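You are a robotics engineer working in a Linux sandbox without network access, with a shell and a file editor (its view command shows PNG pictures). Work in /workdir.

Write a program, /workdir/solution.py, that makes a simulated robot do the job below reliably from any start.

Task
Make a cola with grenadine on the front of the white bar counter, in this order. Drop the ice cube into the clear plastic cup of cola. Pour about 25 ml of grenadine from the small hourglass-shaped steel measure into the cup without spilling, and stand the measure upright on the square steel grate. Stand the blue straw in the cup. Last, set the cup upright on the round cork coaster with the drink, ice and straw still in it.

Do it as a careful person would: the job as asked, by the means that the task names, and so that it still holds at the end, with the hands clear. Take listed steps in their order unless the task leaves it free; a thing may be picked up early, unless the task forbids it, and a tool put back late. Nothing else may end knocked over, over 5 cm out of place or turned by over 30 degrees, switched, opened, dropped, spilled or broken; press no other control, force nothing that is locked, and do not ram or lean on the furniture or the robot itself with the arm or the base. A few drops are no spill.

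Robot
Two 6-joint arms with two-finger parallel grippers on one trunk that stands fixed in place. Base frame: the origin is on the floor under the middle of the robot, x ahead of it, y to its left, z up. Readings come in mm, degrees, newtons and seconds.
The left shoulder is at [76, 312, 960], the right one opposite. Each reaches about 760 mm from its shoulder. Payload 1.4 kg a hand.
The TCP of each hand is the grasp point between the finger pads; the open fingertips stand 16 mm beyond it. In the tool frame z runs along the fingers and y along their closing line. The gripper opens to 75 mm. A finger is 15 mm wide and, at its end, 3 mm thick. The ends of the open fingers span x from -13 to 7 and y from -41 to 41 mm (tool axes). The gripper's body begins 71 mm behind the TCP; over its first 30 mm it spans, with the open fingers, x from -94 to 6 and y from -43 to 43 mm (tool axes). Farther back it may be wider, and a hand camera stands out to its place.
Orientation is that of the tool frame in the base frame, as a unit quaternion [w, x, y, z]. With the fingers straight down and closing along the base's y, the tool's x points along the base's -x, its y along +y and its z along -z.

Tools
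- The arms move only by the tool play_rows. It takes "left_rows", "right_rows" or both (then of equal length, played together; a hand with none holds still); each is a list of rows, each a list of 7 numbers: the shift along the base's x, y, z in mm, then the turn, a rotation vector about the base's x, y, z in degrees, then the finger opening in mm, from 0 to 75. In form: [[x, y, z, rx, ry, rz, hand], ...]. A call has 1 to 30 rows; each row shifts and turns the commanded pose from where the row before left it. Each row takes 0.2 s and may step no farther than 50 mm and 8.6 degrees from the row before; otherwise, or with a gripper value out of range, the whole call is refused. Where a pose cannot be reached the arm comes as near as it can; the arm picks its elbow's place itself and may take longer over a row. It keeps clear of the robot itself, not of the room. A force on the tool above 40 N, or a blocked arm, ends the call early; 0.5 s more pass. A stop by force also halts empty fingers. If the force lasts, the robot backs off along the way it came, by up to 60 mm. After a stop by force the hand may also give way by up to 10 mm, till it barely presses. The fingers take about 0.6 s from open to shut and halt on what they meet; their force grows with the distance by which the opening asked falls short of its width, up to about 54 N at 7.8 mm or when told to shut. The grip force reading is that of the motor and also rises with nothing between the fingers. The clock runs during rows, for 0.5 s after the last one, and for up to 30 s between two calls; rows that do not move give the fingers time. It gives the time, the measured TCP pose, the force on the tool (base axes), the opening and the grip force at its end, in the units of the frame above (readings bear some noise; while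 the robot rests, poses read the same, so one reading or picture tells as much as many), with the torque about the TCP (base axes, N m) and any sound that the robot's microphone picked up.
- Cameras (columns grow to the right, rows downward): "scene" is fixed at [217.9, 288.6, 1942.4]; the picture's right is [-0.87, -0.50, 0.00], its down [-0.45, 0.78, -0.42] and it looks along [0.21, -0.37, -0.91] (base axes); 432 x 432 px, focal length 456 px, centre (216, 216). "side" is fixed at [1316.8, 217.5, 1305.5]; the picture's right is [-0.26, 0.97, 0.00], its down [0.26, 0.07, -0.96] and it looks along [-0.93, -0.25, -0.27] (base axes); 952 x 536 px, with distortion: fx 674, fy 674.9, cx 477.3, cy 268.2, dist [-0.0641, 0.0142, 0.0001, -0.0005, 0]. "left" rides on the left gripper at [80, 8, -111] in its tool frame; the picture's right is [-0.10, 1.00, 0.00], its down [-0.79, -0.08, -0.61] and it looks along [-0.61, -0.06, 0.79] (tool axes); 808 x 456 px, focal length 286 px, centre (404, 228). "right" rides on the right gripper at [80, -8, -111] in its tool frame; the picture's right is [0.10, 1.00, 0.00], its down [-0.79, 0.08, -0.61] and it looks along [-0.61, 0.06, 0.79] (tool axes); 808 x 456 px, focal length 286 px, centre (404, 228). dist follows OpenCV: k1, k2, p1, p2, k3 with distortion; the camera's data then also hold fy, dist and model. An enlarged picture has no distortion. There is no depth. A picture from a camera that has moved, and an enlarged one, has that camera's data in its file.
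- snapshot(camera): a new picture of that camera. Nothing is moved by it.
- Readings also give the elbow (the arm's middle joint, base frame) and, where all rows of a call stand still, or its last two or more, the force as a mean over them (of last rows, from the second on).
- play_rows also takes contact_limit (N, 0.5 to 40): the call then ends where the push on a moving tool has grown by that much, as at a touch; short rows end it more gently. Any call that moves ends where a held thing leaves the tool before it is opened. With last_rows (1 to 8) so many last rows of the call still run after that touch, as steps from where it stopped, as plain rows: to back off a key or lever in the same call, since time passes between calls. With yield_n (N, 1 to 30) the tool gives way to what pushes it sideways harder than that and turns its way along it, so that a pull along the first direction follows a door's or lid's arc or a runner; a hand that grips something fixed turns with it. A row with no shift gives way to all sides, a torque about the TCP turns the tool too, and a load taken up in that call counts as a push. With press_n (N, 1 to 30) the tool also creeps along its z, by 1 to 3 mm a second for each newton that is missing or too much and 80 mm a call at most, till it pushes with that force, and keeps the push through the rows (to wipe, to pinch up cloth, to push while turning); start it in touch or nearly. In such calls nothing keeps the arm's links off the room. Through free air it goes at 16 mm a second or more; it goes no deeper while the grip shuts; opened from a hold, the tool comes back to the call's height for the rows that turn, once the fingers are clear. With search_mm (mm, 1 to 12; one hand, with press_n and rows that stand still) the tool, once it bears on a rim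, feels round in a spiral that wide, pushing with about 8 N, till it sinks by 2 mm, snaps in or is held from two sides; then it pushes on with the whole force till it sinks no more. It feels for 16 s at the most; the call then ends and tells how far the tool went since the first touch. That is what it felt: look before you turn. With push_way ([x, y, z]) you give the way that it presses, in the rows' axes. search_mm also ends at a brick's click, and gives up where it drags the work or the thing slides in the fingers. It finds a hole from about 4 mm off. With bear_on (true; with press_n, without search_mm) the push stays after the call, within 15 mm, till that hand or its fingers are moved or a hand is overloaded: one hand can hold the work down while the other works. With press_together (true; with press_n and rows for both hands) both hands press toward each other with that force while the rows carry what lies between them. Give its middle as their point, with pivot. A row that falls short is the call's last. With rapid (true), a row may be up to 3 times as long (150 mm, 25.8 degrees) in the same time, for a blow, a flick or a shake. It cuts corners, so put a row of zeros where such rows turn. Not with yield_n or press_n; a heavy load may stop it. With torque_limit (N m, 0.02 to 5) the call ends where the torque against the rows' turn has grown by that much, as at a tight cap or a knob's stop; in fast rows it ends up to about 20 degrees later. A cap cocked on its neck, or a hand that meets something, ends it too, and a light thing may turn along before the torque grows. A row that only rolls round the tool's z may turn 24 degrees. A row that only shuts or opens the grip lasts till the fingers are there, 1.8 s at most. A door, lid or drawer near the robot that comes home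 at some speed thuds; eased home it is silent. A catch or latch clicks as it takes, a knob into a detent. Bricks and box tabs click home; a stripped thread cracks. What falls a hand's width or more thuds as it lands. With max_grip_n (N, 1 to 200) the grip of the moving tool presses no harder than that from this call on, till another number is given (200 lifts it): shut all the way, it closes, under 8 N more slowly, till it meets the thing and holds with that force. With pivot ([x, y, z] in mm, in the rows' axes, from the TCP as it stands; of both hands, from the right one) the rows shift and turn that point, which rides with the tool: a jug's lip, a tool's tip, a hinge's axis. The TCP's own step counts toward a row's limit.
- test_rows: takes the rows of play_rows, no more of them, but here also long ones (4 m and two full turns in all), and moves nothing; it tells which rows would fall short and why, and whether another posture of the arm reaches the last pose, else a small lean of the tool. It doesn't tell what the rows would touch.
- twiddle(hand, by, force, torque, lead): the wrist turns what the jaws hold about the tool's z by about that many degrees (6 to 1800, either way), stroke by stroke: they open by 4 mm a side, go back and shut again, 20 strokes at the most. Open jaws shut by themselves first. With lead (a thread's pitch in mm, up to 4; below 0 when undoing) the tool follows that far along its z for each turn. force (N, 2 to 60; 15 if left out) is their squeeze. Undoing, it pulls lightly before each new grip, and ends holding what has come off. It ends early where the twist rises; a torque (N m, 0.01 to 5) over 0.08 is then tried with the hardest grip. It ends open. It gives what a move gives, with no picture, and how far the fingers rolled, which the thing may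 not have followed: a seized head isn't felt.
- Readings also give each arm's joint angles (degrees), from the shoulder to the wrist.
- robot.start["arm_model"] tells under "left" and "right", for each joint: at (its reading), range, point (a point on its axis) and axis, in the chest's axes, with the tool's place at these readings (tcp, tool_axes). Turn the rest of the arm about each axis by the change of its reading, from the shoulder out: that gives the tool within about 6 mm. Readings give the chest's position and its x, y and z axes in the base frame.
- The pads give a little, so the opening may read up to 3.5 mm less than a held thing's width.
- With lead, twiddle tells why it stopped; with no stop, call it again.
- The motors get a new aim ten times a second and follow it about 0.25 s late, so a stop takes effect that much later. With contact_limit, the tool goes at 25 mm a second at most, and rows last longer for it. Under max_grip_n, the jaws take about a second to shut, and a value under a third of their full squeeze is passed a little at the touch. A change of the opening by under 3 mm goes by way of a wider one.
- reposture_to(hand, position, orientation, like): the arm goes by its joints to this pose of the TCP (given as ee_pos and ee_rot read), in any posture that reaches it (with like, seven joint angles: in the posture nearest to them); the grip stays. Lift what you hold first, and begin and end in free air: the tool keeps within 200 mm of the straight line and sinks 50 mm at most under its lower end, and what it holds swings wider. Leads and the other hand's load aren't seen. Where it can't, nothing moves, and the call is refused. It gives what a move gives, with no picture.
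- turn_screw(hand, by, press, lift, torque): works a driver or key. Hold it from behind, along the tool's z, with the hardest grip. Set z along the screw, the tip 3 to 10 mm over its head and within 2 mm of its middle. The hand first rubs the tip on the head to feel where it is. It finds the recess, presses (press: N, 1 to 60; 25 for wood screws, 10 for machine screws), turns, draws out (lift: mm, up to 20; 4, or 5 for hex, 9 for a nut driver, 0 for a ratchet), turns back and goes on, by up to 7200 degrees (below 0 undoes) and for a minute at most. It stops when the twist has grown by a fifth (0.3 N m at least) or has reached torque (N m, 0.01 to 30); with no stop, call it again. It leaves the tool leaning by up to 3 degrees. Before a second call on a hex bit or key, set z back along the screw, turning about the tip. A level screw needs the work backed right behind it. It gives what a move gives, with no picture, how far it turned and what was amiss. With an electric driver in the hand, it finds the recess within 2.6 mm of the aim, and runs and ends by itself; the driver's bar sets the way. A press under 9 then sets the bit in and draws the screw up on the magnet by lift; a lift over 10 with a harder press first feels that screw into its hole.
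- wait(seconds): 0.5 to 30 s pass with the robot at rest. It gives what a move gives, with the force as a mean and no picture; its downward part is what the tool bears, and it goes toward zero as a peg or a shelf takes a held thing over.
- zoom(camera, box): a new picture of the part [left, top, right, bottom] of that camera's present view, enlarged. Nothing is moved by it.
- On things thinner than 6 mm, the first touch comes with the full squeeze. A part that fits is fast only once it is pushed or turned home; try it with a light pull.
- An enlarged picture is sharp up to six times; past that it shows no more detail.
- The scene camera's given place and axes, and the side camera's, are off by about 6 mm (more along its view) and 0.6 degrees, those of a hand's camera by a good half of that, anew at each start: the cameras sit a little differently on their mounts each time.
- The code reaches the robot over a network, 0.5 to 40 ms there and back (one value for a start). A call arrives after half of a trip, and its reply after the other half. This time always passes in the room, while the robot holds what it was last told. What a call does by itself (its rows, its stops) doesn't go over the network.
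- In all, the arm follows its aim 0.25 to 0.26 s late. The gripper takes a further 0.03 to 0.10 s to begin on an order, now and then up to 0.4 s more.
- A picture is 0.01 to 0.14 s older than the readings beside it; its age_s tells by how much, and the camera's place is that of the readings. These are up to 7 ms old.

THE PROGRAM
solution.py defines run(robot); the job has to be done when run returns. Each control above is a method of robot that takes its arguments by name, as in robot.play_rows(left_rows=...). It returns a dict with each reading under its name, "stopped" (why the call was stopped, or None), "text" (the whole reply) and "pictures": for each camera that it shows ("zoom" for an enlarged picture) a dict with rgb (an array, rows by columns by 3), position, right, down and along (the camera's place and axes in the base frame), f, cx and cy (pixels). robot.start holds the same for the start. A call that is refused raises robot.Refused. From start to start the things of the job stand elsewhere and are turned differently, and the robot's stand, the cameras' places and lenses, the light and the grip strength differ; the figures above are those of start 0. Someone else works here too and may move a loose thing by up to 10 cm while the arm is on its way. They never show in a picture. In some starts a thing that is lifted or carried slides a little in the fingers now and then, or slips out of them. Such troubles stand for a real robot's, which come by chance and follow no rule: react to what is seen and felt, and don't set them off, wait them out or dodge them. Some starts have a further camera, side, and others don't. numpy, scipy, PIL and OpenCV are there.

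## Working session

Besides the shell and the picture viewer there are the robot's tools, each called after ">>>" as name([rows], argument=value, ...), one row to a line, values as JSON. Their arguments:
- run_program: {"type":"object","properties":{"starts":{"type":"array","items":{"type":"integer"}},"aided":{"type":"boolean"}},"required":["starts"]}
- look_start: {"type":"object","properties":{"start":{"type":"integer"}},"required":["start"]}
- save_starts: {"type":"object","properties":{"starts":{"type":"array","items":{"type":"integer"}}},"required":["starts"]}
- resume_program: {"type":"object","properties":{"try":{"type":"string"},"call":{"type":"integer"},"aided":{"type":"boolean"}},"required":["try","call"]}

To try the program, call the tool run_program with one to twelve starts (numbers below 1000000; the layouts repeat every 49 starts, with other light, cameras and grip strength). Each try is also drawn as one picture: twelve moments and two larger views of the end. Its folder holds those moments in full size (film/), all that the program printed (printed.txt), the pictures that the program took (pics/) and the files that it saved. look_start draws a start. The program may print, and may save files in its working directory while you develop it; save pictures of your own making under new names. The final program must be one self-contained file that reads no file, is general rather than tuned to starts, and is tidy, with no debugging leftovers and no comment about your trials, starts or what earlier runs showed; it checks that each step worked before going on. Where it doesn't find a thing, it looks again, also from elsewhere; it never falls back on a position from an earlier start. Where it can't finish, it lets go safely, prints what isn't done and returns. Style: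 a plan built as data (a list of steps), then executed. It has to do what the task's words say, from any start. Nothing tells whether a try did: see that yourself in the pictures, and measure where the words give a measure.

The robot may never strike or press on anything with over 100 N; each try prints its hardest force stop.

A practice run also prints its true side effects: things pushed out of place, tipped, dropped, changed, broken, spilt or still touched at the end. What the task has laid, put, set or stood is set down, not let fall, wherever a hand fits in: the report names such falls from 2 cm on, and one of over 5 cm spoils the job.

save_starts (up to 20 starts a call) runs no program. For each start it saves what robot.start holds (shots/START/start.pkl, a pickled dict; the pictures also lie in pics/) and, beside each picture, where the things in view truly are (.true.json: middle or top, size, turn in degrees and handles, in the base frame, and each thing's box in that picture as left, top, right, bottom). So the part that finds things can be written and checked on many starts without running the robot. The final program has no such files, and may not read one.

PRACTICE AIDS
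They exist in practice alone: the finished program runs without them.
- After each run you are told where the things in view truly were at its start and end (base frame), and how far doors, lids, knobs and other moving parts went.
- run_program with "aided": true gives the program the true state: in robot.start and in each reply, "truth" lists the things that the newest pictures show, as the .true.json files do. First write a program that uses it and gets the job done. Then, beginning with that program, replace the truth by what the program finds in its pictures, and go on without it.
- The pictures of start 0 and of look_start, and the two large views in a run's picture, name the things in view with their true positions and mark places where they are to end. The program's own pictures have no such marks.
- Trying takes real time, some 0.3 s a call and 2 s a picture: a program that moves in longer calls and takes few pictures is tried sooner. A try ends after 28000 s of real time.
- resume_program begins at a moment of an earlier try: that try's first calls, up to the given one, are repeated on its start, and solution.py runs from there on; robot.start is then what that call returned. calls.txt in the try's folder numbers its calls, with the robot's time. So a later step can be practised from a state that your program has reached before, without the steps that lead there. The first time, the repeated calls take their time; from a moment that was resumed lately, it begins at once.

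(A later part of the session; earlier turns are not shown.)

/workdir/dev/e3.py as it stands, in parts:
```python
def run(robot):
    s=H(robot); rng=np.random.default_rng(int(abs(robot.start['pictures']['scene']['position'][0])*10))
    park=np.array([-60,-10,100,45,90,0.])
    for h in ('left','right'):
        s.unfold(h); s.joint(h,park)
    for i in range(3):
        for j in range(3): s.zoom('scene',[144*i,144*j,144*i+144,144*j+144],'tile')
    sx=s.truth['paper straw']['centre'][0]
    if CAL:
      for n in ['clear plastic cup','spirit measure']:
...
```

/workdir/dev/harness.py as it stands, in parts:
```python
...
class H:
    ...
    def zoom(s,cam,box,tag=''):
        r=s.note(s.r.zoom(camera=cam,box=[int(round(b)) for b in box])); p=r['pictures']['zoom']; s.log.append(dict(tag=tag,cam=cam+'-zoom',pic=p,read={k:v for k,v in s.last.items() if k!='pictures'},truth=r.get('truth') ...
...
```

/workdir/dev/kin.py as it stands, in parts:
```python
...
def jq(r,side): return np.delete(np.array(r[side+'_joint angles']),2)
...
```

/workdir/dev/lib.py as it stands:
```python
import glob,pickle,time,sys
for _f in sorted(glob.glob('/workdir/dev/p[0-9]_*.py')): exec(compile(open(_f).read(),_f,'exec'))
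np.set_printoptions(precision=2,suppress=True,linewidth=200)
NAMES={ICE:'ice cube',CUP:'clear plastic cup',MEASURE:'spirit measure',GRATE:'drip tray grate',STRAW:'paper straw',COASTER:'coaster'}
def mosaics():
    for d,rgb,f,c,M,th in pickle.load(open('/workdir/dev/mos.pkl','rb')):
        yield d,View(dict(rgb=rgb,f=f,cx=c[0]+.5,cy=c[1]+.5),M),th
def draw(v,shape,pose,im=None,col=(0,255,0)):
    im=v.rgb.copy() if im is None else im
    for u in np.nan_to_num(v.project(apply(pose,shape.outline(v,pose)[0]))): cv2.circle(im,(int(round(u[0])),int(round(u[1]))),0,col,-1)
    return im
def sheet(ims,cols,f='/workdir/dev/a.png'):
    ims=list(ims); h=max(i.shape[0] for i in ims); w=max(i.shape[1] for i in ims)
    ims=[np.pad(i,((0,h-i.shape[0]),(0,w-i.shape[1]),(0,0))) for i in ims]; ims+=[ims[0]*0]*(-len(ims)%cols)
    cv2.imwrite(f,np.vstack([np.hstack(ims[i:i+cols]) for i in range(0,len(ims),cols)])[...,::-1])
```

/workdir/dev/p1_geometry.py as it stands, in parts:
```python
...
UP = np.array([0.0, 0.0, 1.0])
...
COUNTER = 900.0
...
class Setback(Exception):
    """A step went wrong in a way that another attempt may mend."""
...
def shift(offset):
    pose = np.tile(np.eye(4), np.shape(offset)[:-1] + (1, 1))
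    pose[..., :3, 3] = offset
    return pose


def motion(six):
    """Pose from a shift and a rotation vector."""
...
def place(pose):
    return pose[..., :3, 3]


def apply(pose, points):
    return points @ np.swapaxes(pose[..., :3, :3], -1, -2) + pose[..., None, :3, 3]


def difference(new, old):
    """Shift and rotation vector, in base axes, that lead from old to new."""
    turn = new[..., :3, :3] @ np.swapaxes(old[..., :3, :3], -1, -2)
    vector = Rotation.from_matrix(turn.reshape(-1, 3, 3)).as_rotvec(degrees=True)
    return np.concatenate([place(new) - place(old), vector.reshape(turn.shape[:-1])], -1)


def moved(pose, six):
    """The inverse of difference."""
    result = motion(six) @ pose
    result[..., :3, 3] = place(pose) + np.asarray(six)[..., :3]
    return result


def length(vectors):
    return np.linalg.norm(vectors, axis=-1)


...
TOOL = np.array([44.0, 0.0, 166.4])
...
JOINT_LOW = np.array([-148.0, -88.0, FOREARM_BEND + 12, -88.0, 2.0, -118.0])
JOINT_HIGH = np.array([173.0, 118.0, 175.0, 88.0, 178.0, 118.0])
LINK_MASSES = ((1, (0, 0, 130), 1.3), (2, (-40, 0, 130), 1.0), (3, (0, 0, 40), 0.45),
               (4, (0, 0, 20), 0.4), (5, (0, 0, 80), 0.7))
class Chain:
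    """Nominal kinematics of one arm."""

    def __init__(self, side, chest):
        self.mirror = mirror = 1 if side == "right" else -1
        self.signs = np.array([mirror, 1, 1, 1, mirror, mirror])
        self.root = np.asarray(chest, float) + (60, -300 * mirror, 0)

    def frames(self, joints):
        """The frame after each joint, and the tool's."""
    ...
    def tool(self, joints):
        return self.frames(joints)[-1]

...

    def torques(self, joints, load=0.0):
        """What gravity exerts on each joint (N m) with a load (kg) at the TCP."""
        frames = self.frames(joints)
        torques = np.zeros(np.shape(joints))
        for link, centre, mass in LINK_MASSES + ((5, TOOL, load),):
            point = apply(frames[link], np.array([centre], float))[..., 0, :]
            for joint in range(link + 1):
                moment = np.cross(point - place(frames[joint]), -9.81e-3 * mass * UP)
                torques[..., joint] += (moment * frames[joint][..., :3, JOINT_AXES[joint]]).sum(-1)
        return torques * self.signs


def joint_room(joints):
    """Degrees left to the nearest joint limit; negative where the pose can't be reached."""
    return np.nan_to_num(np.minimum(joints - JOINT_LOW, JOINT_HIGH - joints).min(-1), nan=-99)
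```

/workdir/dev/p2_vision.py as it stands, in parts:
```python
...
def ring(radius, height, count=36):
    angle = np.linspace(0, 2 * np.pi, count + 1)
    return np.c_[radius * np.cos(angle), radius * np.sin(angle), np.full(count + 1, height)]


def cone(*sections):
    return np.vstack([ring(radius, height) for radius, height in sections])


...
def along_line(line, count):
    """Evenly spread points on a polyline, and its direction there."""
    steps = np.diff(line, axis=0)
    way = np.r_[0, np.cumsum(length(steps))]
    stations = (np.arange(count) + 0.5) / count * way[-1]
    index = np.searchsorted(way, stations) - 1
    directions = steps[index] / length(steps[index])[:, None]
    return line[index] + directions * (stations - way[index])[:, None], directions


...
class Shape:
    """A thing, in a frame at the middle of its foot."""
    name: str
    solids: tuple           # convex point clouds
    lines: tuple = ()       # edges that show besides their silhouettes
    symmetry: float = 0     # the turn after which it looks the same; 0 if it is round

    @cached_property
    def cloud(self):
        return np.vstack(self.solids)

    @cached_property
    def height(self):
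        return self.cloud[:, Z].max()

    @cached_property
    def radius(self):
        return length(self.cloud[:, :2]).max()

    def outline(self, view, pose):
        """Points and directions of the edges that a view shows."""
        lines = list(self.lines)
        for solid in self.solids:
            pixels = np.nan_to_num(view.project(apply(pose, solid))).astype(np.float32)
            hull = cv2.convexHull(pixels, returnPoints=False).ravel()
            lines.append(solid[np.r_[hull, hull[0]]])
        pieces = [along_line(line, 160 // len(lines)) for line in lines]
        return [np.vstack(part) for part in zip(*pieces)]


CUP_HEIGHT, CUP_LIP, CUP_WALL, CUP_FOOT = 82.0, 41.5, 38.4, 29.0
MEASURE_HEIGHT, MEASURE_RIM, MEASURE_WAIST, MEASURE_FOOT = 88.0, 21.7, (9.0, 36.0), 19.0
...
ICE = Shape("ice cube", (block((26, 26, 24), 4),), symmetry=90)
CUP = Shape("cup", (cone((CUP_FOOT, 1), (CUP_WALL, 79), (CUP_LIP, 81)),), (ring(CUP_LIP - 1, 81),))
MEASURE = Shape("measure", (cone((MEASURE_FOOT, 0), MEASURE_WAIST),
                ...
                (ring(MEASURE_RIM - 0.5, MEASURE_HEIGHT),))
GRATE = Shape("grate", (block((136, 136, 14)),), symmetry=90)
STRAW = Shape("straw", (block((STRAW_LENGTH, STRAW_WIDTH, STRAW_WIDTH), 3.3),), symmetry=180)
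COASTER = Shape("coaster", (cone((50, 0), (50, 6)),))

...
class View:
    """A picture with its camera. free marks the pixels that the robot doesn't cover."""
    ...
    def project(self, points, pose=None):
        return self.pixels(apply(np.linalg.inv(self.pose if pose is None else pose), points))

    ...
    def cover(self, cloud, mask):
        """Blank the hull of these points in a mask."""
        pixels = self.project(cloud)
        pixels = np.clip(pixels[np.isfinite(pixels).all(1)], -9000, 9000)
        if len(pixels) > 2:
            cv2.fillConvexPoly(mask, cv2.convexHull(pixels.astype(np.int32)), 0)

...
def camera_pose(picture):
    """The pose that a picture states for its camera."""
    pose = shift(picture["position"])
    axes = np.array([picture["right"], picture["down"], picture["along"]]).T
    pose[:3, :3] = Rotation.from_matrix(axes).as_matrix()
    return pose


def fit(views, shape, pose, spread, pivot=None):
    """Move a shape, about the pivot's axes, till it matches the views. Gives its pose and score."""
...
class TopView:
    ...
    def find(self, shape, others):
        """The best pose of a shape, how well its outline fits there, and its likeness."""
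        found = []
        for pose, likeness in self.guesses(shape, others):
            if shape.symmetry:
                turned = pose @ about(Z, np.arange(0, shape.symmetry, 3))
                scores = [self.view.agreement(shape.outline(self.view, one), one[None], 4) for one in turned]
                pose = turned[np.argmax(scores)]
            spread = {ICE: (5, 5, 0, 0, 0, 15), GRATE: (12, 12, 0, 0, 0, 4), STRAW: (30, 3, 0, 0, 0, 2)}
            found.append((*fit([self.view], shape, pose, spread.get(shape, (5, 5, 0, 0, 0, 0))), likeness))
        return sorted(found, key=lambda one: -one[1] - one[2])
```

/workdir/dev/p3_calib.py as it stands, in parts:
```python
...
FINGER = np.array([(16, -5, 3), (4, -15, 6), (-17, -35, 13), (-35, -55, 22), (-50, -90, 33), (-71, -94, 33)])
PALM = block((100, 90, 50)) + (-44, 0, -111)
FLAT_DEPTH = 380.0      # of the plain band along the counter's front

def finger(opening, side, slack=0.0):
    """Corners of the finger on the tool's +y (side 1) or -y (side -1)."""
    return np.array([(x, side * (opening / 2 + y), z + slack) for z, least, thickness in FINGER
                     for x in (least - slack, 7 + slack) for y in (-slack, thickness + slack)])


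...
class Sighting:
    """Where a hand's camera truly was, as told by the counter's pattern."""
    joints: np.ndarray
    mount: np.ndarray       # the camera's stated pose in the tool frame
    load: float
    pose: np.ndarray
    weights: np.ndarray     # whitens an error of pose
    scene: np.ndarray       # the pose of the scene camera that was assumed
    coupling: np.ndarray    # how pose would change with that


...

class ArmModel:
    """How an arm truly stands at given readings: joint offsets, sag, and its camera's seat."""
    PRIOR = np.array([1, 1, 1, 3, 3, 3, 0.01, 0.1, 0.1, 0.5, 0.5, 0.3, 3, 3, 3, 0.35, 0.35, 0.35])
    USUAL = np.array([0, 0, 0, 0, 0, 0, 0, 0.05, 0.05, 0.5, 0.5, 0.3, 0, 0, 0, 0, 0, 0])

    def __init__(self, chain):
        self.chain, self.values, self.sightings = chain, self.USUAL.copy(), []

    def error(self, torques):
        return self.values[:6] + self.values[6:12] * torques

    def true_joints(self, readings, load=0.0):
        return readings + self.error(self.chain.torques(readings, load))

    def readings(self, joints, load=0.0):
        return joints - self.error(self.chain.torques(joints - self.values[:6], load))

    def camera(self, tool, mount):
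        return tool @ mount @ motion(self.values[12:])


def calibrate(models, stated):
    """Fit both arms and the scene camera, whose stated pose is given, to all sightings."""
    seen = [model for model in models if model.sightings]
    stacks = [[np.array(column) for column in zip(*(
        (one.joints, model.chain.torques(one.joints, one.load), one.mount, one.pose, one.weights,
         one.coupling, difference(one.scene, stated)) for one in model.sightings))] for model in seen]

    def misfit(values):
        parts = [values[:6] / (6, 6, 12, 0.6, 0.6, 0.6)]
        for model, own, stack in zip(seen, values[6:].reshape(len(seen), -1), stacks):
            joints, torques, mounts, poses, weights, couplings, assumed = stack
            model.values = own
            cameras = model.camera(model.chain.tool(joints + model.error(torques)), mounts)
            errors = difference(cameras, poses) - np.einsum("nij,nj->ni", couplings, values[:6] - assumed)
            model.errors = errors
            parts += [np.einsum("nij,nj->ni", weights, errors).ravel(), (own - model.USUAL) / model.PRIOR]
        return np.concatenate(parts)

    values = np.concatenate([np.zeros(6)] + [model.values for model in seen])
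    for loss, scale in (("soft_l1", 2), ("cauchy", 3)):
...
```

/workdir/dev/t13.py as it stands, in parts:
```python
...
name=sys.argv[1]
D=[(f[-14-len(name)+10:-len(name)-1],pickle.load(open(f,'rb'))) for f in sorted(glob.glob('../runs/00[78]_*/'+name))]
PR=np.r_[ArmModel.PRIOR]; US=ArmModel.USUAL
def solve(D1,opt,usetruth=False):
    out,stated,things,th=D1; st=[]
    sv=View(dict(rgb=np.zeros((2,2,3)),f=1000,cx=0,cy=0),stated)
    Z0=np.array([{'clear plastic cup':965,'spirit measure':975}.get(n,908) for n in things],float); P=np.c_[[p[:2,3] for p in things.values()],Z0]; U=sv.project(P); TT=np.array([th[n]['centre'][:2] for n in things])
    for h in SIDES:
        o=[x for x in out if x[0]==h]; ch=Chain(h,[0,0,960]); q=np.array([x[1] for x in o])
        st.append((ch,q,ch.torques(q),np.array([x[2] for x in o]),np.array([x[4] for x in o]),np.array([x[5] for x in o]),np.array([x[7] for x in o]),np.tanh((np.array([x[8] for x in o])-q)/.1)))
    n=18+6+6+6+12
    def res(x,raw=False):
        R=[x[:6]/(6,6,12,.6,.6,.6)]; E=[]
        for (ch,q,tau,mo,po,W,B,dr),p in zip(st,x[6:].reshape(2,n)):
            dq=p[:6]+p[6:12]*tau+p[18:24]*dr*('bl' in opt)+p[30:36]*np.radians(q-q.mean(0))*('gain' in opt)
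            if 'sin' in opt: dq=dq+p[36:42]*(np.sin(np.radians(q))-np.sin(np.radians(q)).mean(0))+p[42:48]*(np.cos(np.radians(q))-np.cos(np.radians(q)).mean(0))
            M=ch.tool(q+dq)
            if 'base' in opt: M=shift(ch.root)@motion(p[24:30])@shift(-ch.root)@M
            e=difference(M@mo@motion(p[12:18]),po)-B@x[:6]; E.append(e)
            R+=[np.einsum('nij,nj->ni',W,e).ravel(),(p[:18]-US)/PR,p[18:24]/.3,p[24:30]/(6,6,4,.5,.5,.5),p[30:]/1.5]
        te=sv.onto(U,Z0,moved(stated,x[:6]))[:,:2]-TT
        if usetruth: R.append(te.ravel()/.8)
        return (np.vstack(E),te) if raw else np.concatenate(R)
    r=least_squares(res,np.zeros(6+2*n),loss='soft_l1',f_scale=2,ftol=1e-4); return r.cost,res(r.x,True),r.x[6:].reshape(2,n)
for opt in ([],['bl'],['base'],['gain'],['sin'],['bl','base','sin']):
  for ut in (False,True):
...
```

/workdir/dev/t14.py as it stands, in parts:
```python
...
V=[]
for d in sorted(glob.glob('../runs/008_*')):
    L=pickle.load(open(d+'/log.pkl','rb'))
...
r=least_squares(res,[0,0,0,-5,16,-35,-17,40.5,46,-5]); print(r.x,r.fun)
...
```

```bash
cd /workdir/dev; cat >> t14.py <<'E'
pickle.dump({(n,h):o for (n,h,v),o in zip(V,O)},open('tips.pkl','wb'))
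E
python t14.py >/dev/null; python - <<'E'
s=open('t13.py').read()
s=s.replace("runs/00[78]_","runs/008_").replace("def solve(D1,","TP=pickle.load(open('tips.pkl','rb'))\ndef solve(nm,D1,")
s=s.replace("/.1)))","/.1),TP[nm[-3:],h]))").replace("B,dr),p","B,dr,tp),p")
s=s.replace("            R+=[","            tip=np.array([[0,0,16.]]); te2=(apply(mo[0]@motion(p[12:18])@np.linalg.inv(mo[0]),tip+tp)-tip)[0]; TE[nm,ch.mirror]=(te2,tp)\n            if 'tip' in opt: R.append(te2/.4)\n            R+=[")
a=s.index("for opt in")
s=s[:a]+'''TE={}
for opt,ut in ((['bl'],False),(['bl','tip'],False),(['bl','tip','base'],False),(['bl','tip','base'],True)):
    R=[solve(nm,d,opt,ut) for nm,d in D]; e=np.vstack([r[1][0] for r in R]); P=np.vstack([r[2] for r in R])
    print(opt,ut,round(sum(r[0] for r in R)),np.median(np.abs(e),0)*1.48,'truth',np.mean([r[1][1].mean(0) for r in R],0),np.std([r[1][1].mean(0) for r in R],0))
    a=np.array(list(TE.values())); print('  tip resid',a[:,0].mean(0),a[:,0].std(0))
print(P[:,24:30].reshape(-1,12))
'''
open('t13.py','w').write(s)
E
python t13.py sight2.pkl; python - <<'E'
import pickle,numpy as np
for k in (2,3,4,5):
    s=pickle.load(open(f'/workdir/shots/{k}/start.pkl','rb')); print(s['chest position'],s['arm_model']['left']['joints'][0] if 'joints' in s['arm_model']['left'] else s['arm_model']['left'])
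E
```

```text
['bl'] False 865 [1.94 1.98 1.9  0.37 0.41 0.17] truth [-3.05  0.47] [6.1  4.31]
  tip resid [-1.12  0.06 -2.32] [0.84 0.74 1.74]
['bl', 'tip'] False 979 [2.18 2.4  1.99 0.41 0.45 0.19] truth [-1.86  0.85] [6.51 4.93]
  tip resid [-0.49  0.03 -0.24] [0.4  0.26 0.16]
['bl', 'tip', 'base'] False 886 [2.05 2.34 1.89 0.38 0.39 0.17] truth [-1.59 -0.55] [5.41 2.21]
  tip resid [-0.37  0.02 -0.16] [0.38 0.26 0.14]
['bl', 'tip', 'base'] True 954 [2.18 2.21 1.87 0.36 0.39 0.17] truth [-0.   -0.03] [0.05 0.06]
  tip resid [-0.52  0.03 -0.19] [0.37 0.25 0.15]
[[ -0.69  -1.72  -1.08  -0.11  -0.62   0.07   0.34  -2.6    3.28  -0.25  -0.2   -0.09]
 [  3.16   2.63   3.9   -0.19  -0.14  -0.01   1.61  -0.31   3.    -0.25  -0.55  -0.07]
 [  7.14  -0.62   0.58   0.28  -1.04   0.18  16.72  -0.25  -4.38  -0.09  -0.28  -0.02]
 [  9.4    0.75  -1.07   0.14  -0.41  -0.08   1.51  -0.11   0.65   0.    -0.69  -0.03]
 [  1.4   -0.3    0.13  -0.03  -0.36  -0.08  -5.59  -1.7    2.98   0.34  -0.34   0.03]
 [ 10.94   1.32   0.52  -0.09  -0.11   0.08   8.57   0.87   0.4   -0.31  -0.49  -0.1 ]
 [ -2.47   2.87   4.21   0.35  -0.11   0.1   11.28  -0.51   0.87  -0.48   0.59   0.07]
 [ -1.82   1.24  -0.15   0.09  -0.38   0.01  -9.59   1.36   1.54   0.43  -0.32   0.05]
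 [  4.76  -1.58   6.43  -0.1   -0.44  -0.09   6.03   3.63   2.88   0.1   -0.11  -0.01]
 [  2.71   2.54   2.73   0.33  -0.75   0.16 -13.06   0.46   0.22   0.28  -0.29  -0.01]
 [ -4.13  -1.9    1.45   0.16  -0.73   0.07  -2.99  -1.03   0.89   0.06  -0.56  -0.03]
 [ -6.94   0.35   1.56   0.22  -0.44   0.    -1.96  -3.99   0.74  -0.28  -0.24  -0.14]]
[-0.0, 0.2, 959.9] {'at': [-36.17, 1.39, 0.0, 90.78, 87.65, 90.71, -35.83], 'range': [[-148.0, 173.0], [-88.0, 118.0], [0.0, 0.0], [2.0, 175.0], [-88.0, 88.0], [2.0, 178.0], [-118.0, 118.0]], 'point': [[60.0, 300.0, -40.9], [76.2, 311.8, 0.0], [76.2, 311.8, 0.0], [81.3, 315.6, 263.9], [280.8, 461.4, 314.6], [312.9, 484.9, 240.7], [280.8, 462.0, 205.3]], 'axis': [[0.0, 0.0, -1.0], [-0.5902, 0.8072, 0.0], [0.0, 0.0, 0.0], [-0.5902, 0.8072, 0.0], [-0.5902, 0.8072, 0.0], [0.8072, 0.5902, 0.0031], [0.0048, -0.0118, 0.9999]], 'slides': [False, False, False, False, False, False, False], 'tcp': [236.2, 463.3, 74.5], 'tool_axes': [[-1.0, -0.0061, 0.0047], [-0.006, 0.9999, 0.0118], [-0.0048, 0.0118, -0.9999]]}
[0.1, 0.1, 960.1] {'at': [-36.2, 1.36, 0.0, 90.75, 87.56, 89.64, -36.01], 'range': [[-148.0, 173.0], [-88.0, 118.0], [0.0, 0.0], [2.0, 175.0], [-88.0, 88.0], [2.0, 178.0], [-118.0, 118.0]], 'point': [[60.0, 300.0, -40.9], [76.2, 311.8, 0.0], [76.2, 311.8, 0.0], [81.2, 315.5, 263.9], [280.6, 461.4, 314.8], [312.8, 485.0, 241.1], [281.2, 461.6, 205.5]], 'axis': [[0.0, 0.0, -1.0], [-0.5906, 0.8069, 0.0], [0.0, 0.0, 0.0], [-0.5906, 0.8069, 0.0], [-0.5906, 0.8069, 0.0], [0.8069, 0.5906, 0.0056], [-0.0082, 0.0017, 1.0]], 'slides': [False, False, False, False, False, False, False], 'tcp': [238.3, 461.3, 74.2], 'tool_axes': [[-1.0, -0.0034, -0.0082], [-0.0034, 1.0, -0.0018], [0.0082, -0.0017, -1.0]]}
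[0.1, 0.1, 960.1] {'at': [-36.2, 1.35, 0.0, 90.74, 87.53, 90.59, -35.93], 'range': [[-148.0, 173.0], [-88.0, 118.0], [0.0, 0.0], [2.0, 175.0], [-88.0, 88.0], [2.0, 178.0], [-118.0, 118.0]], 'point': [[60.0, 300.0, -40.9], [76.2, 311.8, 0.0], [76.2, 311.8, 0.0], [81.2, 315.5, 263.9], [280.5, 461.4, 314.9], [312.8, 485.0, 241.2], [280.9, 462.1, 205.6]], 'axis': [[0.0, 0.0, -1.0], [-0.5906, 0.8069, 0.0], [0.0, 0.0, 0.0], [-0.5906, 0.8069, 0.0], [-0.5906, 0.8069, 0.0], [0.8069, 0.5906, 0.0065], [0.0008, -0.0121, 0.9999]], 'slides': [False, False, False, False, False, False, False], 'tcp': [236.8, 463.5, 74.7], 'tool_axes': [[-1.0, -0.0048, 0.0008], [-0.0048, 0.9999, 0.0121], [-0.0008, 0.0121, -0.9999]]}
[0.0, 0.1, 959.9] {'at': [-36.18, 1.35, 0.0, 90.73, 87.52, 89.75, -35.95], 'range': [[-148.0, 173.0], [-88.0, 118.0], [0.0, 0.0], [2.0, 175.0], [-88.0, 88.0], [2.0, 178.0], [-118.0, 118.0]], 'point': [[60.0, 300.0, -40.9], [76.2, 311.8, 0.0], [76.2, 311.8, 0.0], [81.2, 315.5, 263.9], [280.6, 461.3, 315.0], [312.9, 484.9, 241.2], [281.3, 461.6, 205.7]], 'axis': [[0.0, 0.0, -1.0], [-0.5903, 0.8071, 0.0], [0.0, 0.0, 0.0], [-0.5903, 0.8071, 0.0], [-0.5903, 0.8071, 0.0], [0.8071, 0.5903, 0.0069], [-0.0081, -0.0005, 1.0]], 'slides': [False, False, False, False, False, False, False], 'tcp': [238.3, 461.5, 74.3], 'tool_axes': [[-1.0, -0.004, -0.0081], [-0.004, 1.0, 0.0005], [0.0081, 0.0005, -1.0]]}
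```

```bash
cd /workdir/dev; python - <<'E'
s=open('t13.py').read()
s=s.replace("PR=np.r_[ArmModel.PRIOR]","PR=np.r_[ArmModel.PRIOR]; PR[:3]=4")
s=s.replace("            M=ch.tool(q+dq)\n","""            M=ch.tool(q+dq)
            if 'len' in opt:
                F=ch.frames(q+dq); M[:,:3,3]+=F[1][:,:3,2]*p[24]+F[2][:,:3,2]*p[25]+F[3][:,:3,2]*p[26]
""")
a=s.index("for opt,ut in")
s=s[:a]+'''for opt,ut in ((['bl','tip'],False),(['bl','tip','base'],True),(['bl','tip','len'],True),(['bl','tip','sin'],True),(['bl','tip'],True)):
    R=[solve(nm,d,opt,ut) for nm,d in D]; e=np.vstack([r[1][0] for r in R]); P=np.vstack([r[2] for r in R])
    print(opt,ut,round(sum(r[0] for r in R)),np.median(np.abs(e),0)*1.48,'truth',np.mean([r[1][1].mean(0) for r in R],0),np.std([r[1][1].mean(0) for r in R],0))
print(P[:,:6].reshape(-1,12)); print(P.mean(0)[:24]); print(P.std(0)[:24])
'''
open('t13.py','w').write(s)
E
python t13.py sight2.pkl
```

```text
['bl', 'tip'] False 962 [2.25 2.29 2.05 0.4  0.45 0.19] truth [-1.61  0.78] [6.53 5.17]
['bl', 'tip', 'base'] True 945 [2.13 2.14 1.89 0.37 0.39 0.17] truth [-0.   -0.03] [0.05 0.06]
['bl', 'tip', 'len'] True 1135 [2.25 2.71 2.27 0.41 0.43 0.21] truth [-0.08  0.01] [0.41 0.19]
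['bl', 'tip', 'sin'] True 1013 [2.41 2.48 2.19 0.37 0.49 0.24] truth [-0.1   0.01] [0.28 0.11]
['bl', 'tip'] True 1238 [2.51 2.83 2.31 0.4  0.46 0.22] truth [-0.17  0.04] [0.52 0.22]
[[-0.16  0.52 -1.27  0.32 -0.58 -2.42 -0.61  0.29 -1.85  1.9  -1.19  1.62]
 [-0.34  0.85 -2.1   2.05  0.04  5.02 -0.3   0.54 -1.51  1.68 -0.02  0.93]
 [-1.05  2.47 -2.85  2.85 -2.1  -2.25 -0.85  4.09 -3.91  3.86  0.01 -0.76]
 [-0.1   2.51 -3.16  3.03  0.36 -3.24 -0.12  0.75 -1.62  1.1   0.54  2.43]
 [ 0.37 -0.54 -0.62  0.08  0.8   1.1   0.23 -1.78  0.58 -1.04  0.17  0.75]
 [-0.98  2.6  -3.3   4.12 -0.76 -2.51 -0.75  2.31 -2.7   2.78 -1.02 -1.61]
 [-0.48 -1.33 -0.08 -0.34 -1.07  2.14 -0.13  2.56 -3.41  2.86  0.89 -1.14]
 [-0.05 -0.27 -0.38  0.09 -0.28 -0.32  0.86 -2.62  1.49 -1.91  0.48 -2.04]
 [ 0.31  1.7  -2.46  2.18  2.21  1.55 -0.04  1.76 -3.46  2.37  0.19 -2.42]
 [-1.05  0.74 -2.13  1.1  -2.72 -0.38  0.59 -3.99  2.02 -3.24  0.37  1.07]
 [ 0.11 -1.12 -0.3  -0.84 -0.19 -1.86 -0.07 -1.27 -0.12 -0.68 -1.04 -0.21]
 [ 0.46 -1.75  0.53 -1.84 -0.25 -4.81 -0.98 -1.4   0.3  -0.36 -2.43  0.06]]
[-0.21  0.32 -1.35  0.92 -0.32 -0.39 -0.    0.03  0.06  0.57  0.74  0.3  -0.93 -1.54  0.67 -0.07 -0.07 -0.05 -0.09 -0.04  0.01 -0.03 -0.08 -0.02]
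[0.53 1.93 1.64 1.92 1.09 2.14 0.   0.07 0.03 0.25 0.35 0.   1.58 1.78 4.03 0.25 0.2  0.2  0.08 0.08 0.06 0.08 0.11 0.09]
```

```bash
cd /workdir/dev; cat > t15.py <<'E'
from lib import *
import kin
A=[]
for d in sorted(glob.glob('../runs/008_*')):
    L=pickle.load(open(d+'/log.pkl','rb'))
    for h in SIDES:
        ch=Chain(h,[0,0,960]); ls=[l for l in L['log'] if l['tag']=='cal' and l['cam'].startswith(h)]
        q=np.array([kin.jq(l['read'],h) for l in ls]); c=np.array([ch.solve(l['cmd'][h]) for l in ls]); f=np.array([l['from'] for l in ls])
        A.append((c-q,c-f,ch.torques(q)))
for j in range(6):
    D=np.concatenate([a[0][:,j] for a in A]); M=np.concatenate([a[1][:,j] for a in A]); Tq=np.concatenate([a[2][:,j] for a in A]); k=np.abs(M)>2.5
    Xm=np.c_[np.sign(M),np.sign(M)*np.abs(Tq),Tq,np.ones(len(M)),np.clip(M,-60,60)/60][k]; w=np.linalg.lstsq(Xm,D[k],rcond=None)[0]
    per=[np.mean((a[0][:,j]*np.sign(a[1][:,j]))[np.abs(a[1][:,j])>2.5]) for a in A]
    print(j,w.round(3),'res',np.std(D[k]-Xm@w).round(2),'tq',Tq.mean().round(1),Tq.std().round(1),'band/arm',np.mean(per).round(2),np.std(per).round(2), 'range+',np.percentile(D[M>2.5],[5,50,95]),'-',np.percentile(D[M<-2.5],[5,50,95]))
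E
python t15.py
```

```text
0 [ 0.2   0.    0.   -0.02 -0.05] res 0.17 tq 0.0 0.0 band/arm 0.18 0.07 range+ [-0.14  0.17  0.43] - [-0.52 -0.2   0.05]
1 [ 0.36  0.03 -0.02  0.1  -0.06] res 0.37 tq 8.8 2.4 band/arm 0.6 0.11 range+ [-0.1   0.61  1.17] - [-1.25 -0.6  -0.18]
2 [-0.69  0.17 -0.01  0.06  0.15] res 0.66 tq 5.9 0.4 band/arm 0.39 0.18 range+ [-0.34  0.36  1.22] - [-1.5  -0.4   0.89]
3 [ 0.07  0.17  0.19 -0.23  0.38] res 0.44 tq 1.0 0.3 band/arm 0.35 0.12 range+ [-0.43  0.29  0.93] - [-1.11 -0.44  0.36]
4 [ 0.26  0.64  0.02 -0.    0.02] res 0.17 tq -0.0 0.2 band/arm 0.35 0.06 range+ [0.07 0.34 0.62] - [-0.62 -0.36 -0.05]
5 [ 0.26  0.   -0.    0.02  0.08] res 0.19 tq -0.0 0.0 band/arm 0.31 0.07 range+ [-0.04  0.35  0.67] - [-0.53 -0.32  0.01]
```

```bash
cd /workdir/dev
python - <<'E'
s=open('p1_geometry.py').read()
s=s.replace('''    def torques(self, joints, load=0.0):
        """What gravity exerts on each joint (N m) with a load (kg) at the TCP."""''','''    def torques(self, joints):
        """What gravity exerts on each joint, in N m."""''').replace("LINK_MASSES + ((5, TOOL, load),)","LINK_MASSES")
s=s.replace('"""Nominal kinematics of one arm."""','"""The kinematics of one arm."""')
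open('p1_geometry.py','w').write(s)

s=open('p2_vision.py').read()
s=s.replace('''    solids: tuple           # convex point clouds
    lines: tuple = ()       # edges that show besides their silhouettes
    symmetry: float = 0     # the turn after which it looks the same; 0 if it is round
''','''    solids: tuple           # convex point clouds
    lines: tuple = ()       # edges that show besides their silhouettes
    profile: tuple = ()     # of a round thing: its wall as a line of (radius, height)
    symmetry: float = 0     # of an angular thing: the turn after which it looks the same
''')
s=s.replace('''    @cached_property
    def radius(self):
        return length(self.cloud[:, :2]).max()
''','''    @cached_property
    def probes(self):
        """Points on its surface, for finding what it would bump into."""
        if self.profile:
            wall = np.array(self.profile, float)
            return np.vstack([ring(radius, height, 10) for radius, height in np.r_[wall, along_line(wall, 8)[0]]])
        half = self.cloud.max(0)
        return np.array(list(itertools.product(np.linspace(-half[X], half[X], int(half[X] / 6)),
                                               (-half[Y], half[Y]), (0, half[Z]))))

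    def distance(self, points):
        """How far points in its frame are from it."""
        if not self.profile:
            middle = UP * self.height / 2
            beyond = np.abs(points - middle) - (self.cloud.max(0) - middle)
            return length(np.maximum(beyond, 0)) + np.minimum(beyond.max(-1), 0)
        radius, height, squares = np.hypot(points[..., X], points[..., Y]), points[..., Z], []
        for (r0, z0), (r1, z1) in zip(self.profile, self.profile[1:]):
            dr, dz = r1 - r0, z1 - z0
            share = np.clip(((radius - r0) * dr + (height - z0) * dz) / (dr * dr + dz * dz), 0, 1)
            squares.append((radius - r0 - share * dr) ** 2 + (height - z0 - share * dz) ** 2)
        return np.sqrt(np.min(squares, 0))
''')
a=s.index('CUP = Shape'); b=s.index('GRATE = Shape')
s=s[:a]+'''CUP = Shape("cup", (cone((CUP_FOOT, 1), (CUP_WALL, 79), (CUP_LIP, 81)),), (ring(CUP_LIP - 1, 81),),
            ((0, 0), (CUP_FOOT, 0), (CUP_WALL, CUP_HEIGHT - 1), (CUP_LIP, CUP_HEIGHT - 1)))
MEASURE = Shape("measure", (cone((MEASURE_FOOT, 0), MEASURE_WAIST), cone(MEASURE_WAIST, (MEASURE_RIM, MEASURE_HEIGHT))),
                (ring(MEASURE_RIM - 0.5, MEASURE_HEIGHT),),
                ((MEASURE_FOOT, 0), MEASURE_WAIST, (MEASURE_RIM, MEASURE_HEIGHT), (0, MEASURE_HEIGHT)))
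'''+s[b:]
s=s.replace('(cone((50, 0), (50, 6)),))','(cone((50, 0), (50, 6)),), profile=((50, 0), (50, 6), (0, 6)))')
s=s.replace('''    steps = np.diff(line, axis=0)
''','''    steps = np.diff(line, axis=0) + 1e-9
''')
s=s.replace("        return sorted(found, key=lambda one: -one[1] - one[2])\n","        return max(found, key=lambda one: one[1] + 0.5 * one[2])\n")
open('p2_vision.py','w').write(s)

s=open('p3_calib.py').read()
s=s.replace('''    mount: np.ndarray       # the camera's stated pose in the tool frame
    load: float
''','')
s=s.replace("FLAT_DEPTH =",'''TIP_EDGE = np.array([(-9.7, 37.5, 8.4), (-3.7, 37.5, 16.2), (7, 37.5, 16), (7, 40.4, 15.5), (7, 43.1, 1)])
TIPS = Shape("open fingertips", (), (TIP_EDGE, TIP_EDGE * (1, -1, 1)))
FLAT_DEPTH =''')
a=s.index("class ArmModel")
s=s[:a]+'''class ArmModel:
    """How an arm truly stands at given readings: joint offsets, sag, and the seats of its root and camera."""
    OFFSETS, SAG, ROOT, SEAT = slice(0, 6), slice(6, 12), slice(12, 15), slice(15, 21)
    USUAL = np.array([0] * 6 + [0, 0.04, 0.05, 0.5, 0.6, 0.3] + [0] * 9, float)
    DOUBT = np.array([0.7, 1, 1, 2.5, 2.5, 2.5, 0.01, 0.05, 0.05, 0.3, 0.3, 0.1, 7, 4, 3, 3, 3, 4, 0.35, 0.35, 0.35])

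    def __init__(self, side, chest, mount):
        self.chain = Chain(side, chest)
        self.root, self.mount = self.chain.root, mount
        self.tips = None        # where the fingertips seem to be from the camera's stated seat
        self.sightings = []
        self.adopt(self.USUAL)

    def adopt(self, values):
        self.values, self.chain.root = values, self.root + values[self.ROOT]
        self.seat = self.mount @ motion(values[self.SEAT])

    def error(self, torques):
        return self.values[self.OFFSETS] + self.values[self.SAG] * torques

    def true_joints(self, readings):
        return readings + self.error(self.chain.torques(readings))

    def readings(self, joints):
        return joints - self.error(self.chain.torques(joints - self.values[self.OFFSETS]))

    def tip_error(self):
        middle = np.array([[0.0, 0.0, 16.0]])
        return (apply(self.seat @ np.linalg.inv(self.mount) @ self.tips, middle) - middle)[0]


def calibrate(models, stated):
    """Fit the arms to their sightings; gives the true pose of the scene camera for its stated one."""
    seen = [model for model in models if model.sightings]
    stacks = [[np.array(column) for column in zip(*(
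        (one.joints, model.chain.torques(one.joints), one.pose, one.weights, one.coupling,
         difference(one.scene, stated)) for one in model.sightings))] for model in seen]

    def misfit(values):
        parts = [values[:6] / (6, 6, 12, 0.6, 0.6, 0.6)]
        for model, own, stack in zip(seen, values[6:].reshape(len(seen), -1), stacks):
            joints, torques, poses, weights, couplings, assumed = stack
            model.adopt(own)
            errors = difference(model.chain.tool(joints + model.error(torques)) @ model.seat, poses)
            errors -= np.einsum("nij,nj->ni", couplings, values[:6] - assumed)
            model.misfits = np.einsum("nij,nj->ni", weights, errors)
            parts += [model.misfits.ravel(), (own - model.USUAL) / model.DOUBT]
            if model.tips is not None:
                parts.append(model.tip_error() / 0.4)
        return np.concatenate(parts)

    values = np.concatenate([np.zeros(6)] + [model.values for model in seen])
    for loss, scale in (("soft_l1", 2), ("cauchy", 3)):
        values = least_squares(misfit, values, loss=loss, f_scale=scale, ftol=1e-4).x
    misfit(values)
    return moved(stated, values[:6])

'''
open('p3_calib.py','w').write(s)
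E
cat > p4_arm.py <<'E'

# -------------------------------------------------------------------- arms

OPEN = 75.0
PARK = np.array([-60.0, -10.0, 100.0, 45.0, 90.0, 0.0])
FRICTION = np.array([0.17, 0.68, 0.68, 0.7, 0.33, 0.3])      # how far each joint trails its command
PLAY = np.array([0.09, 0.04, 0.0, 0.03, 0.08, 0.02])         # how far each link trails its motor
QUICK, STEADY, GENTLE = (32, 5.0), (16, 3.0), (7, 2.0)       # mm and degrees a row


def finger_probes(opening):
    points = []
    for z in (16, 10, 4, -3, -10, -18, -27, -38, -50, -66):
        least, thickness = (np.interp(-z, -FINGER[:, 0], FINGER[:, column]) for column in (1, 2))
        points += [(x, side * (opening / 2 + y), z) for x in np.linspace(least, 7, min(5, int((7 - least) / 8) + 2))
                   for y in ((0, thickness) if z < 5 else (thickness / 2,)) for side in (1, -1)]
    return np.array(points)


def raised(joints, angle):
    """Swing the arm up about its shoulder while the hand keeps its attitude."""
    return joints + np.multiply.outer(angle, (0, -1, 0, 1, 0, 0))


def between(first, last, count):
    """Poses on the straight way from one pose to another."""
    return moved(first, np.linspace(0, 1, count)[:, None] * difference(last, first))


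class Arm:
    """One arm, steered in true coordinates although its joints are soft and its readings are off."""

    def __init__(self, robot, side):
        self.robot, self.side = robot, side
        start = robot.start
        self.nominal = Chain(side, start["chest position"])
        self.take(start)
        self.aim = self.stated
        mount = np.linalg.inv(self.stated) @ camera_pose(start["pictures"][side])
        self.model = ArmModel(side, start["chest position"], mount)
        self.chain = self.model.chain
        self.frame = [0, 0, *start["pictures"][side]["rgb"].shape[1::-1]]
        self.opening = OPEN
        self.held = None        # the shape in the fingers,
        self.hold = None        # and its pose in the tool frame
        across = mount[Y, 3]
        self.balls = np.array([(x, y, -88, 19) for x in (-76, -44, -12) for y in (-28, 0, 28)]
                              + [(-44, 0, z, 34) for z in (-115, -140)]
                              + [(x, across, -126, 8) for x in (5, 25, 45, 65)] + [(88, across, -122, 16)])

    def take(self, reply):
        self.reading = np.delete(reply[f"{self.side}_joint angles"], 2)
        self.width = reply[f"{self.side}_gripper_width"]
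        self.stated = shift(reply[f"{self.side}_ee_pos"])
        self.stated[:3, :3] = Rotation.from_quat(np.roll(reply[f"{self.side}_ee_rot"], -1)).as_matrix()

    @property
    def lead(self):
        """How far the command is ahead of the reading."""
        return np.nan_to_num(self.nominal.solve(self.aim) - self.reading)

    @property
    def links(self):
        return self.reading - PLAY * np.tanh(self.lead / 0.1)

    @property
    def joints(self):
        return self.model.true_joints(self.links)

    @property
    def tool(self):
        return self.chain.tool(self.joints)

    def body(self, joints):
        """Centres and radii of balls that fill the arm and the hand, less the fingers."""
        frames = self.chain.frames(joints)
        shoulder, elbow, wrist, hand = (place(frame) for frame in frames[1:5])
        links = [elbow + share * (end - elbow) for end in (shoulder, wrist) for share in (0.2, 0.4, 0.6, 0.8)]
        centres = np.concatenate([apply(frames[-1], self.balls[:, :3]),
                                  np.stack(links + [elbow, wrist, hand], -2)], -2)
        return centres, np.r_[self.balls[:, 3], [34] * 8, 45, 48, 48]

    def clearance(self, joints, things, opening, held=None, hold=None):
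        """The least gap to the counter and the things. The fingertips may come down to the counter."""
        tools = self.chain.tool(joints)
        centres, radii = self.body(joints)
        fingers = apply(tools, finger_probes(opening))
        gaps = [(centres[..., Z] - radii).min(-1) - COUNTER, 4 * (fingers[..., Z].min(-1) - COUNTER) + 8]
        parts = [centres, fingers] + ([apply(tools @ hold, held.probes)] if held else [])
        if held:
            gaps.append(parts[-1][..., Z].min(-1) - COUNTER)
        points = np.concatenate(parts, -2).astype(np.float32)
        radii = np.pad(radii, (0, points.shape[-2] - len(radii)))
        for shape, pose in things.items():
            gaps.append((shape.distance(apply(np.linalg.inv(pose).astype(np.float32), points)) - radii).min(-1))
        return np.min(gaps, 0)

    def route(self, start, goal, things, opening, held=None, hold=None):
        """A free way between two sets of joint angles, or None. A drink is kept upright on it."""
        def gap(joints):
            return self.clearance(joints, things, opening, held, hold)

        needed = min(22, gap(np.array([start, goal])).min() - 3)
        for rises in sorted(itertools.product((0, 4, 8, 13, 20, 30), repeat=2), key=sum):
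            first, last = raised(start, rises[0]), raised(goal, rises[1])
            across = np.linspace(first, last, 24)
            if held in (MEASURE, CUP):
                tools = self.chain.tool(across)
                level = between(tools[0], tools[-1], len(tools))
                level[:, :3, 3] = place(tools) + (level - tools)[:, :3, :3] @ TOOL
                across = self.chain.solve(level)
            path = np.vstack([np.linspace(start, first, 6), across, np.linspace(last, goal, 6)])
            if self.room(path).min() > 1 and gap(path).min() >= needed:
                return path
        return None

    def room(self, joints):
        return joint_room(joints - self.model.values[ArmModel.OFFSETS])

    def play(self, aims, **options):
        """Send the command through these poses, one a row."""
        steps = difference(aims, np.concatenate([self.aim[None], aims[:-1]]))
        rows = [[*map(float, step), float(self.opening)] for step in steps]
        reply = self.robot.play_rows(**{f"{self.side}_rows": rows}, **options)
        self.take(reply)
        self.aim = aims[-1]
        trouble = reply["stopped"] or next((key for key in reply if "out of reach" in key), None)
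        if trouble:
            self.resume()
            raise Setback(f"the {self.side} arm was stopped: {trouble}")

    def resume(self):
        """After a stop the command is unknown: set it to where the hand is."""
        self.aim = self.stated
        turn = np.roll(Rotation.from_matrix(self.aim[:3, :3]).as_quat(), 1)
        try:
            self.take(self.robot.reposture_to(hand=self.side, position=place(self.aim).tolist(), orientation=turn.tolist(),
                                              like=np.insert(self.reading, 2, 0).tolist()))
        except self.robot.Refused:
            pass

    def steer(self, waypoints):
        """Go through true joint angles, one set a row, with the command ahead by the friction."""
        lead = np.clip(self.lead, -1.7 * FRICTION, 1.7 * FRICTION)
        low, high = np.minimum(-FRICTION, lead), np.maximum(FRICTION, lead)
        previous, commands = self.links, []
        for reading in self.model.readings(waypoints):
            lead = np.clip(lead + np.clip(4 * (reading - previous), -FRICTION, FRICTION), low, high)
            commands.append(reading + lead + PLAY * np.tanh(lead / 0.1))
            previous = reading
        aims = [self.aim]
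        for aim in self.nominal.tool(np.clip(commands, JOINT_LOW + 0.3, JOINT_HIGH - 0.3)):
            step = difference(aim, aims[-1])
            aims += list(between(aims[-1], aim, 2 + int(max(length(step[:3]) / 49, length(step[3:]) / 8.5)))[1:])
        for first in range(1, len(aims), 30):
            self.play(np.array(aims[first:first + 30]))

    def follow(self, path, pace):
        """Run along a path of true joint angles, easing in and out."""
        path = np.vstack([self.joints, path])
        tools = self.chain.tool(path)
        steps = difference(tools[1:], tools[:-1])
        rows = np.r_[0, np.cumsum(np.max([length(steps[:, :3]) / pace[0], length(steps[:, 3:]) / pace[1],
                                          np.abs(np.diff(path, axis=0)).max(1) / 8], 0) + 1e-6)]
        calls = int(rows[-1] / 25) + 1
        count = int(rows[-1] / calls) + 4
        speeds = np.minimum(np.minimum(np.arange(count), np.arange(count)[::-1]) + 0.5, 3)
        for call in range(calls):
            stations = (call + np.cumsum(speeds) / speeds.sum()) * rows[-1] / calls
            self.steer(np.column_stack([np.interp(stations, rows, column) for column in path.T]))

    def settle(self, joints, tolerance=1.2):
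        """Take up what the hand has fallen short by."""
        for _ in range(5):
            if length(place(self.tool) - place(self.chain.tool(joints))) < tolerance:
                return
            self.steer(joints[None])

    def travel(self, goal, things, pace=QUICK):
        path = self.route(self.joints, goal, things, self.width, self.held, self.hold)
        if path is None:
            raise Setback(f"the {self.side} arm has no free way")
        self.follow(path, pace)

    def grip(self, opening, force=200):
        self.opening = opening
        self.play(np.array([self.aim] * (1 if opening else 4)), max_grip_n=force)

    def hide(self, view):
        """Mark in a view what this arm covers."""
        for side in (1, -1):
            view.cover(apply(self.tool, finger(self.width, side, 2)), view.free)
        view.cover(apply(self.tool, PALM), view.free)
        if length(place(view.pose) - place(self.tool)) > 200:
            for centre, radius in zip(*self.body(self.joints)):
                view.cover(centre + cone((0.8, -1), (1.2, 0), (0.8, 1)) * radius, view.free)

    def picture(self, box=None):
        return self.robot.zoom(camera=self.side, box=box or self.frame)["pictures"]["zoom"]

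    def look(self):
        view = View(self.picture(), self.tool @ self.model.seat)
        self.hide(view)
        return view

    def sight_tips(self):
        """Find the open fingertips in the hand's picture, which tells how the camera sits."""
        blank = View(self.robot.start["pictures"][self.side], self.model.mount)
        pixels = blank.project(np.vstack(TIPS.lines))
        view = View(self.picture([*map(int, pixels.min(0) - 30), *map(int, pixels.max(0) + 30)]), self.model.mount)
        tips, score = fit([view], TIPS, np.eye(4), (4, 3, 4, 0, 0, 0))
        if score > 0.6:
            self.model.tips = tips

E
```

```text
(no output)
```

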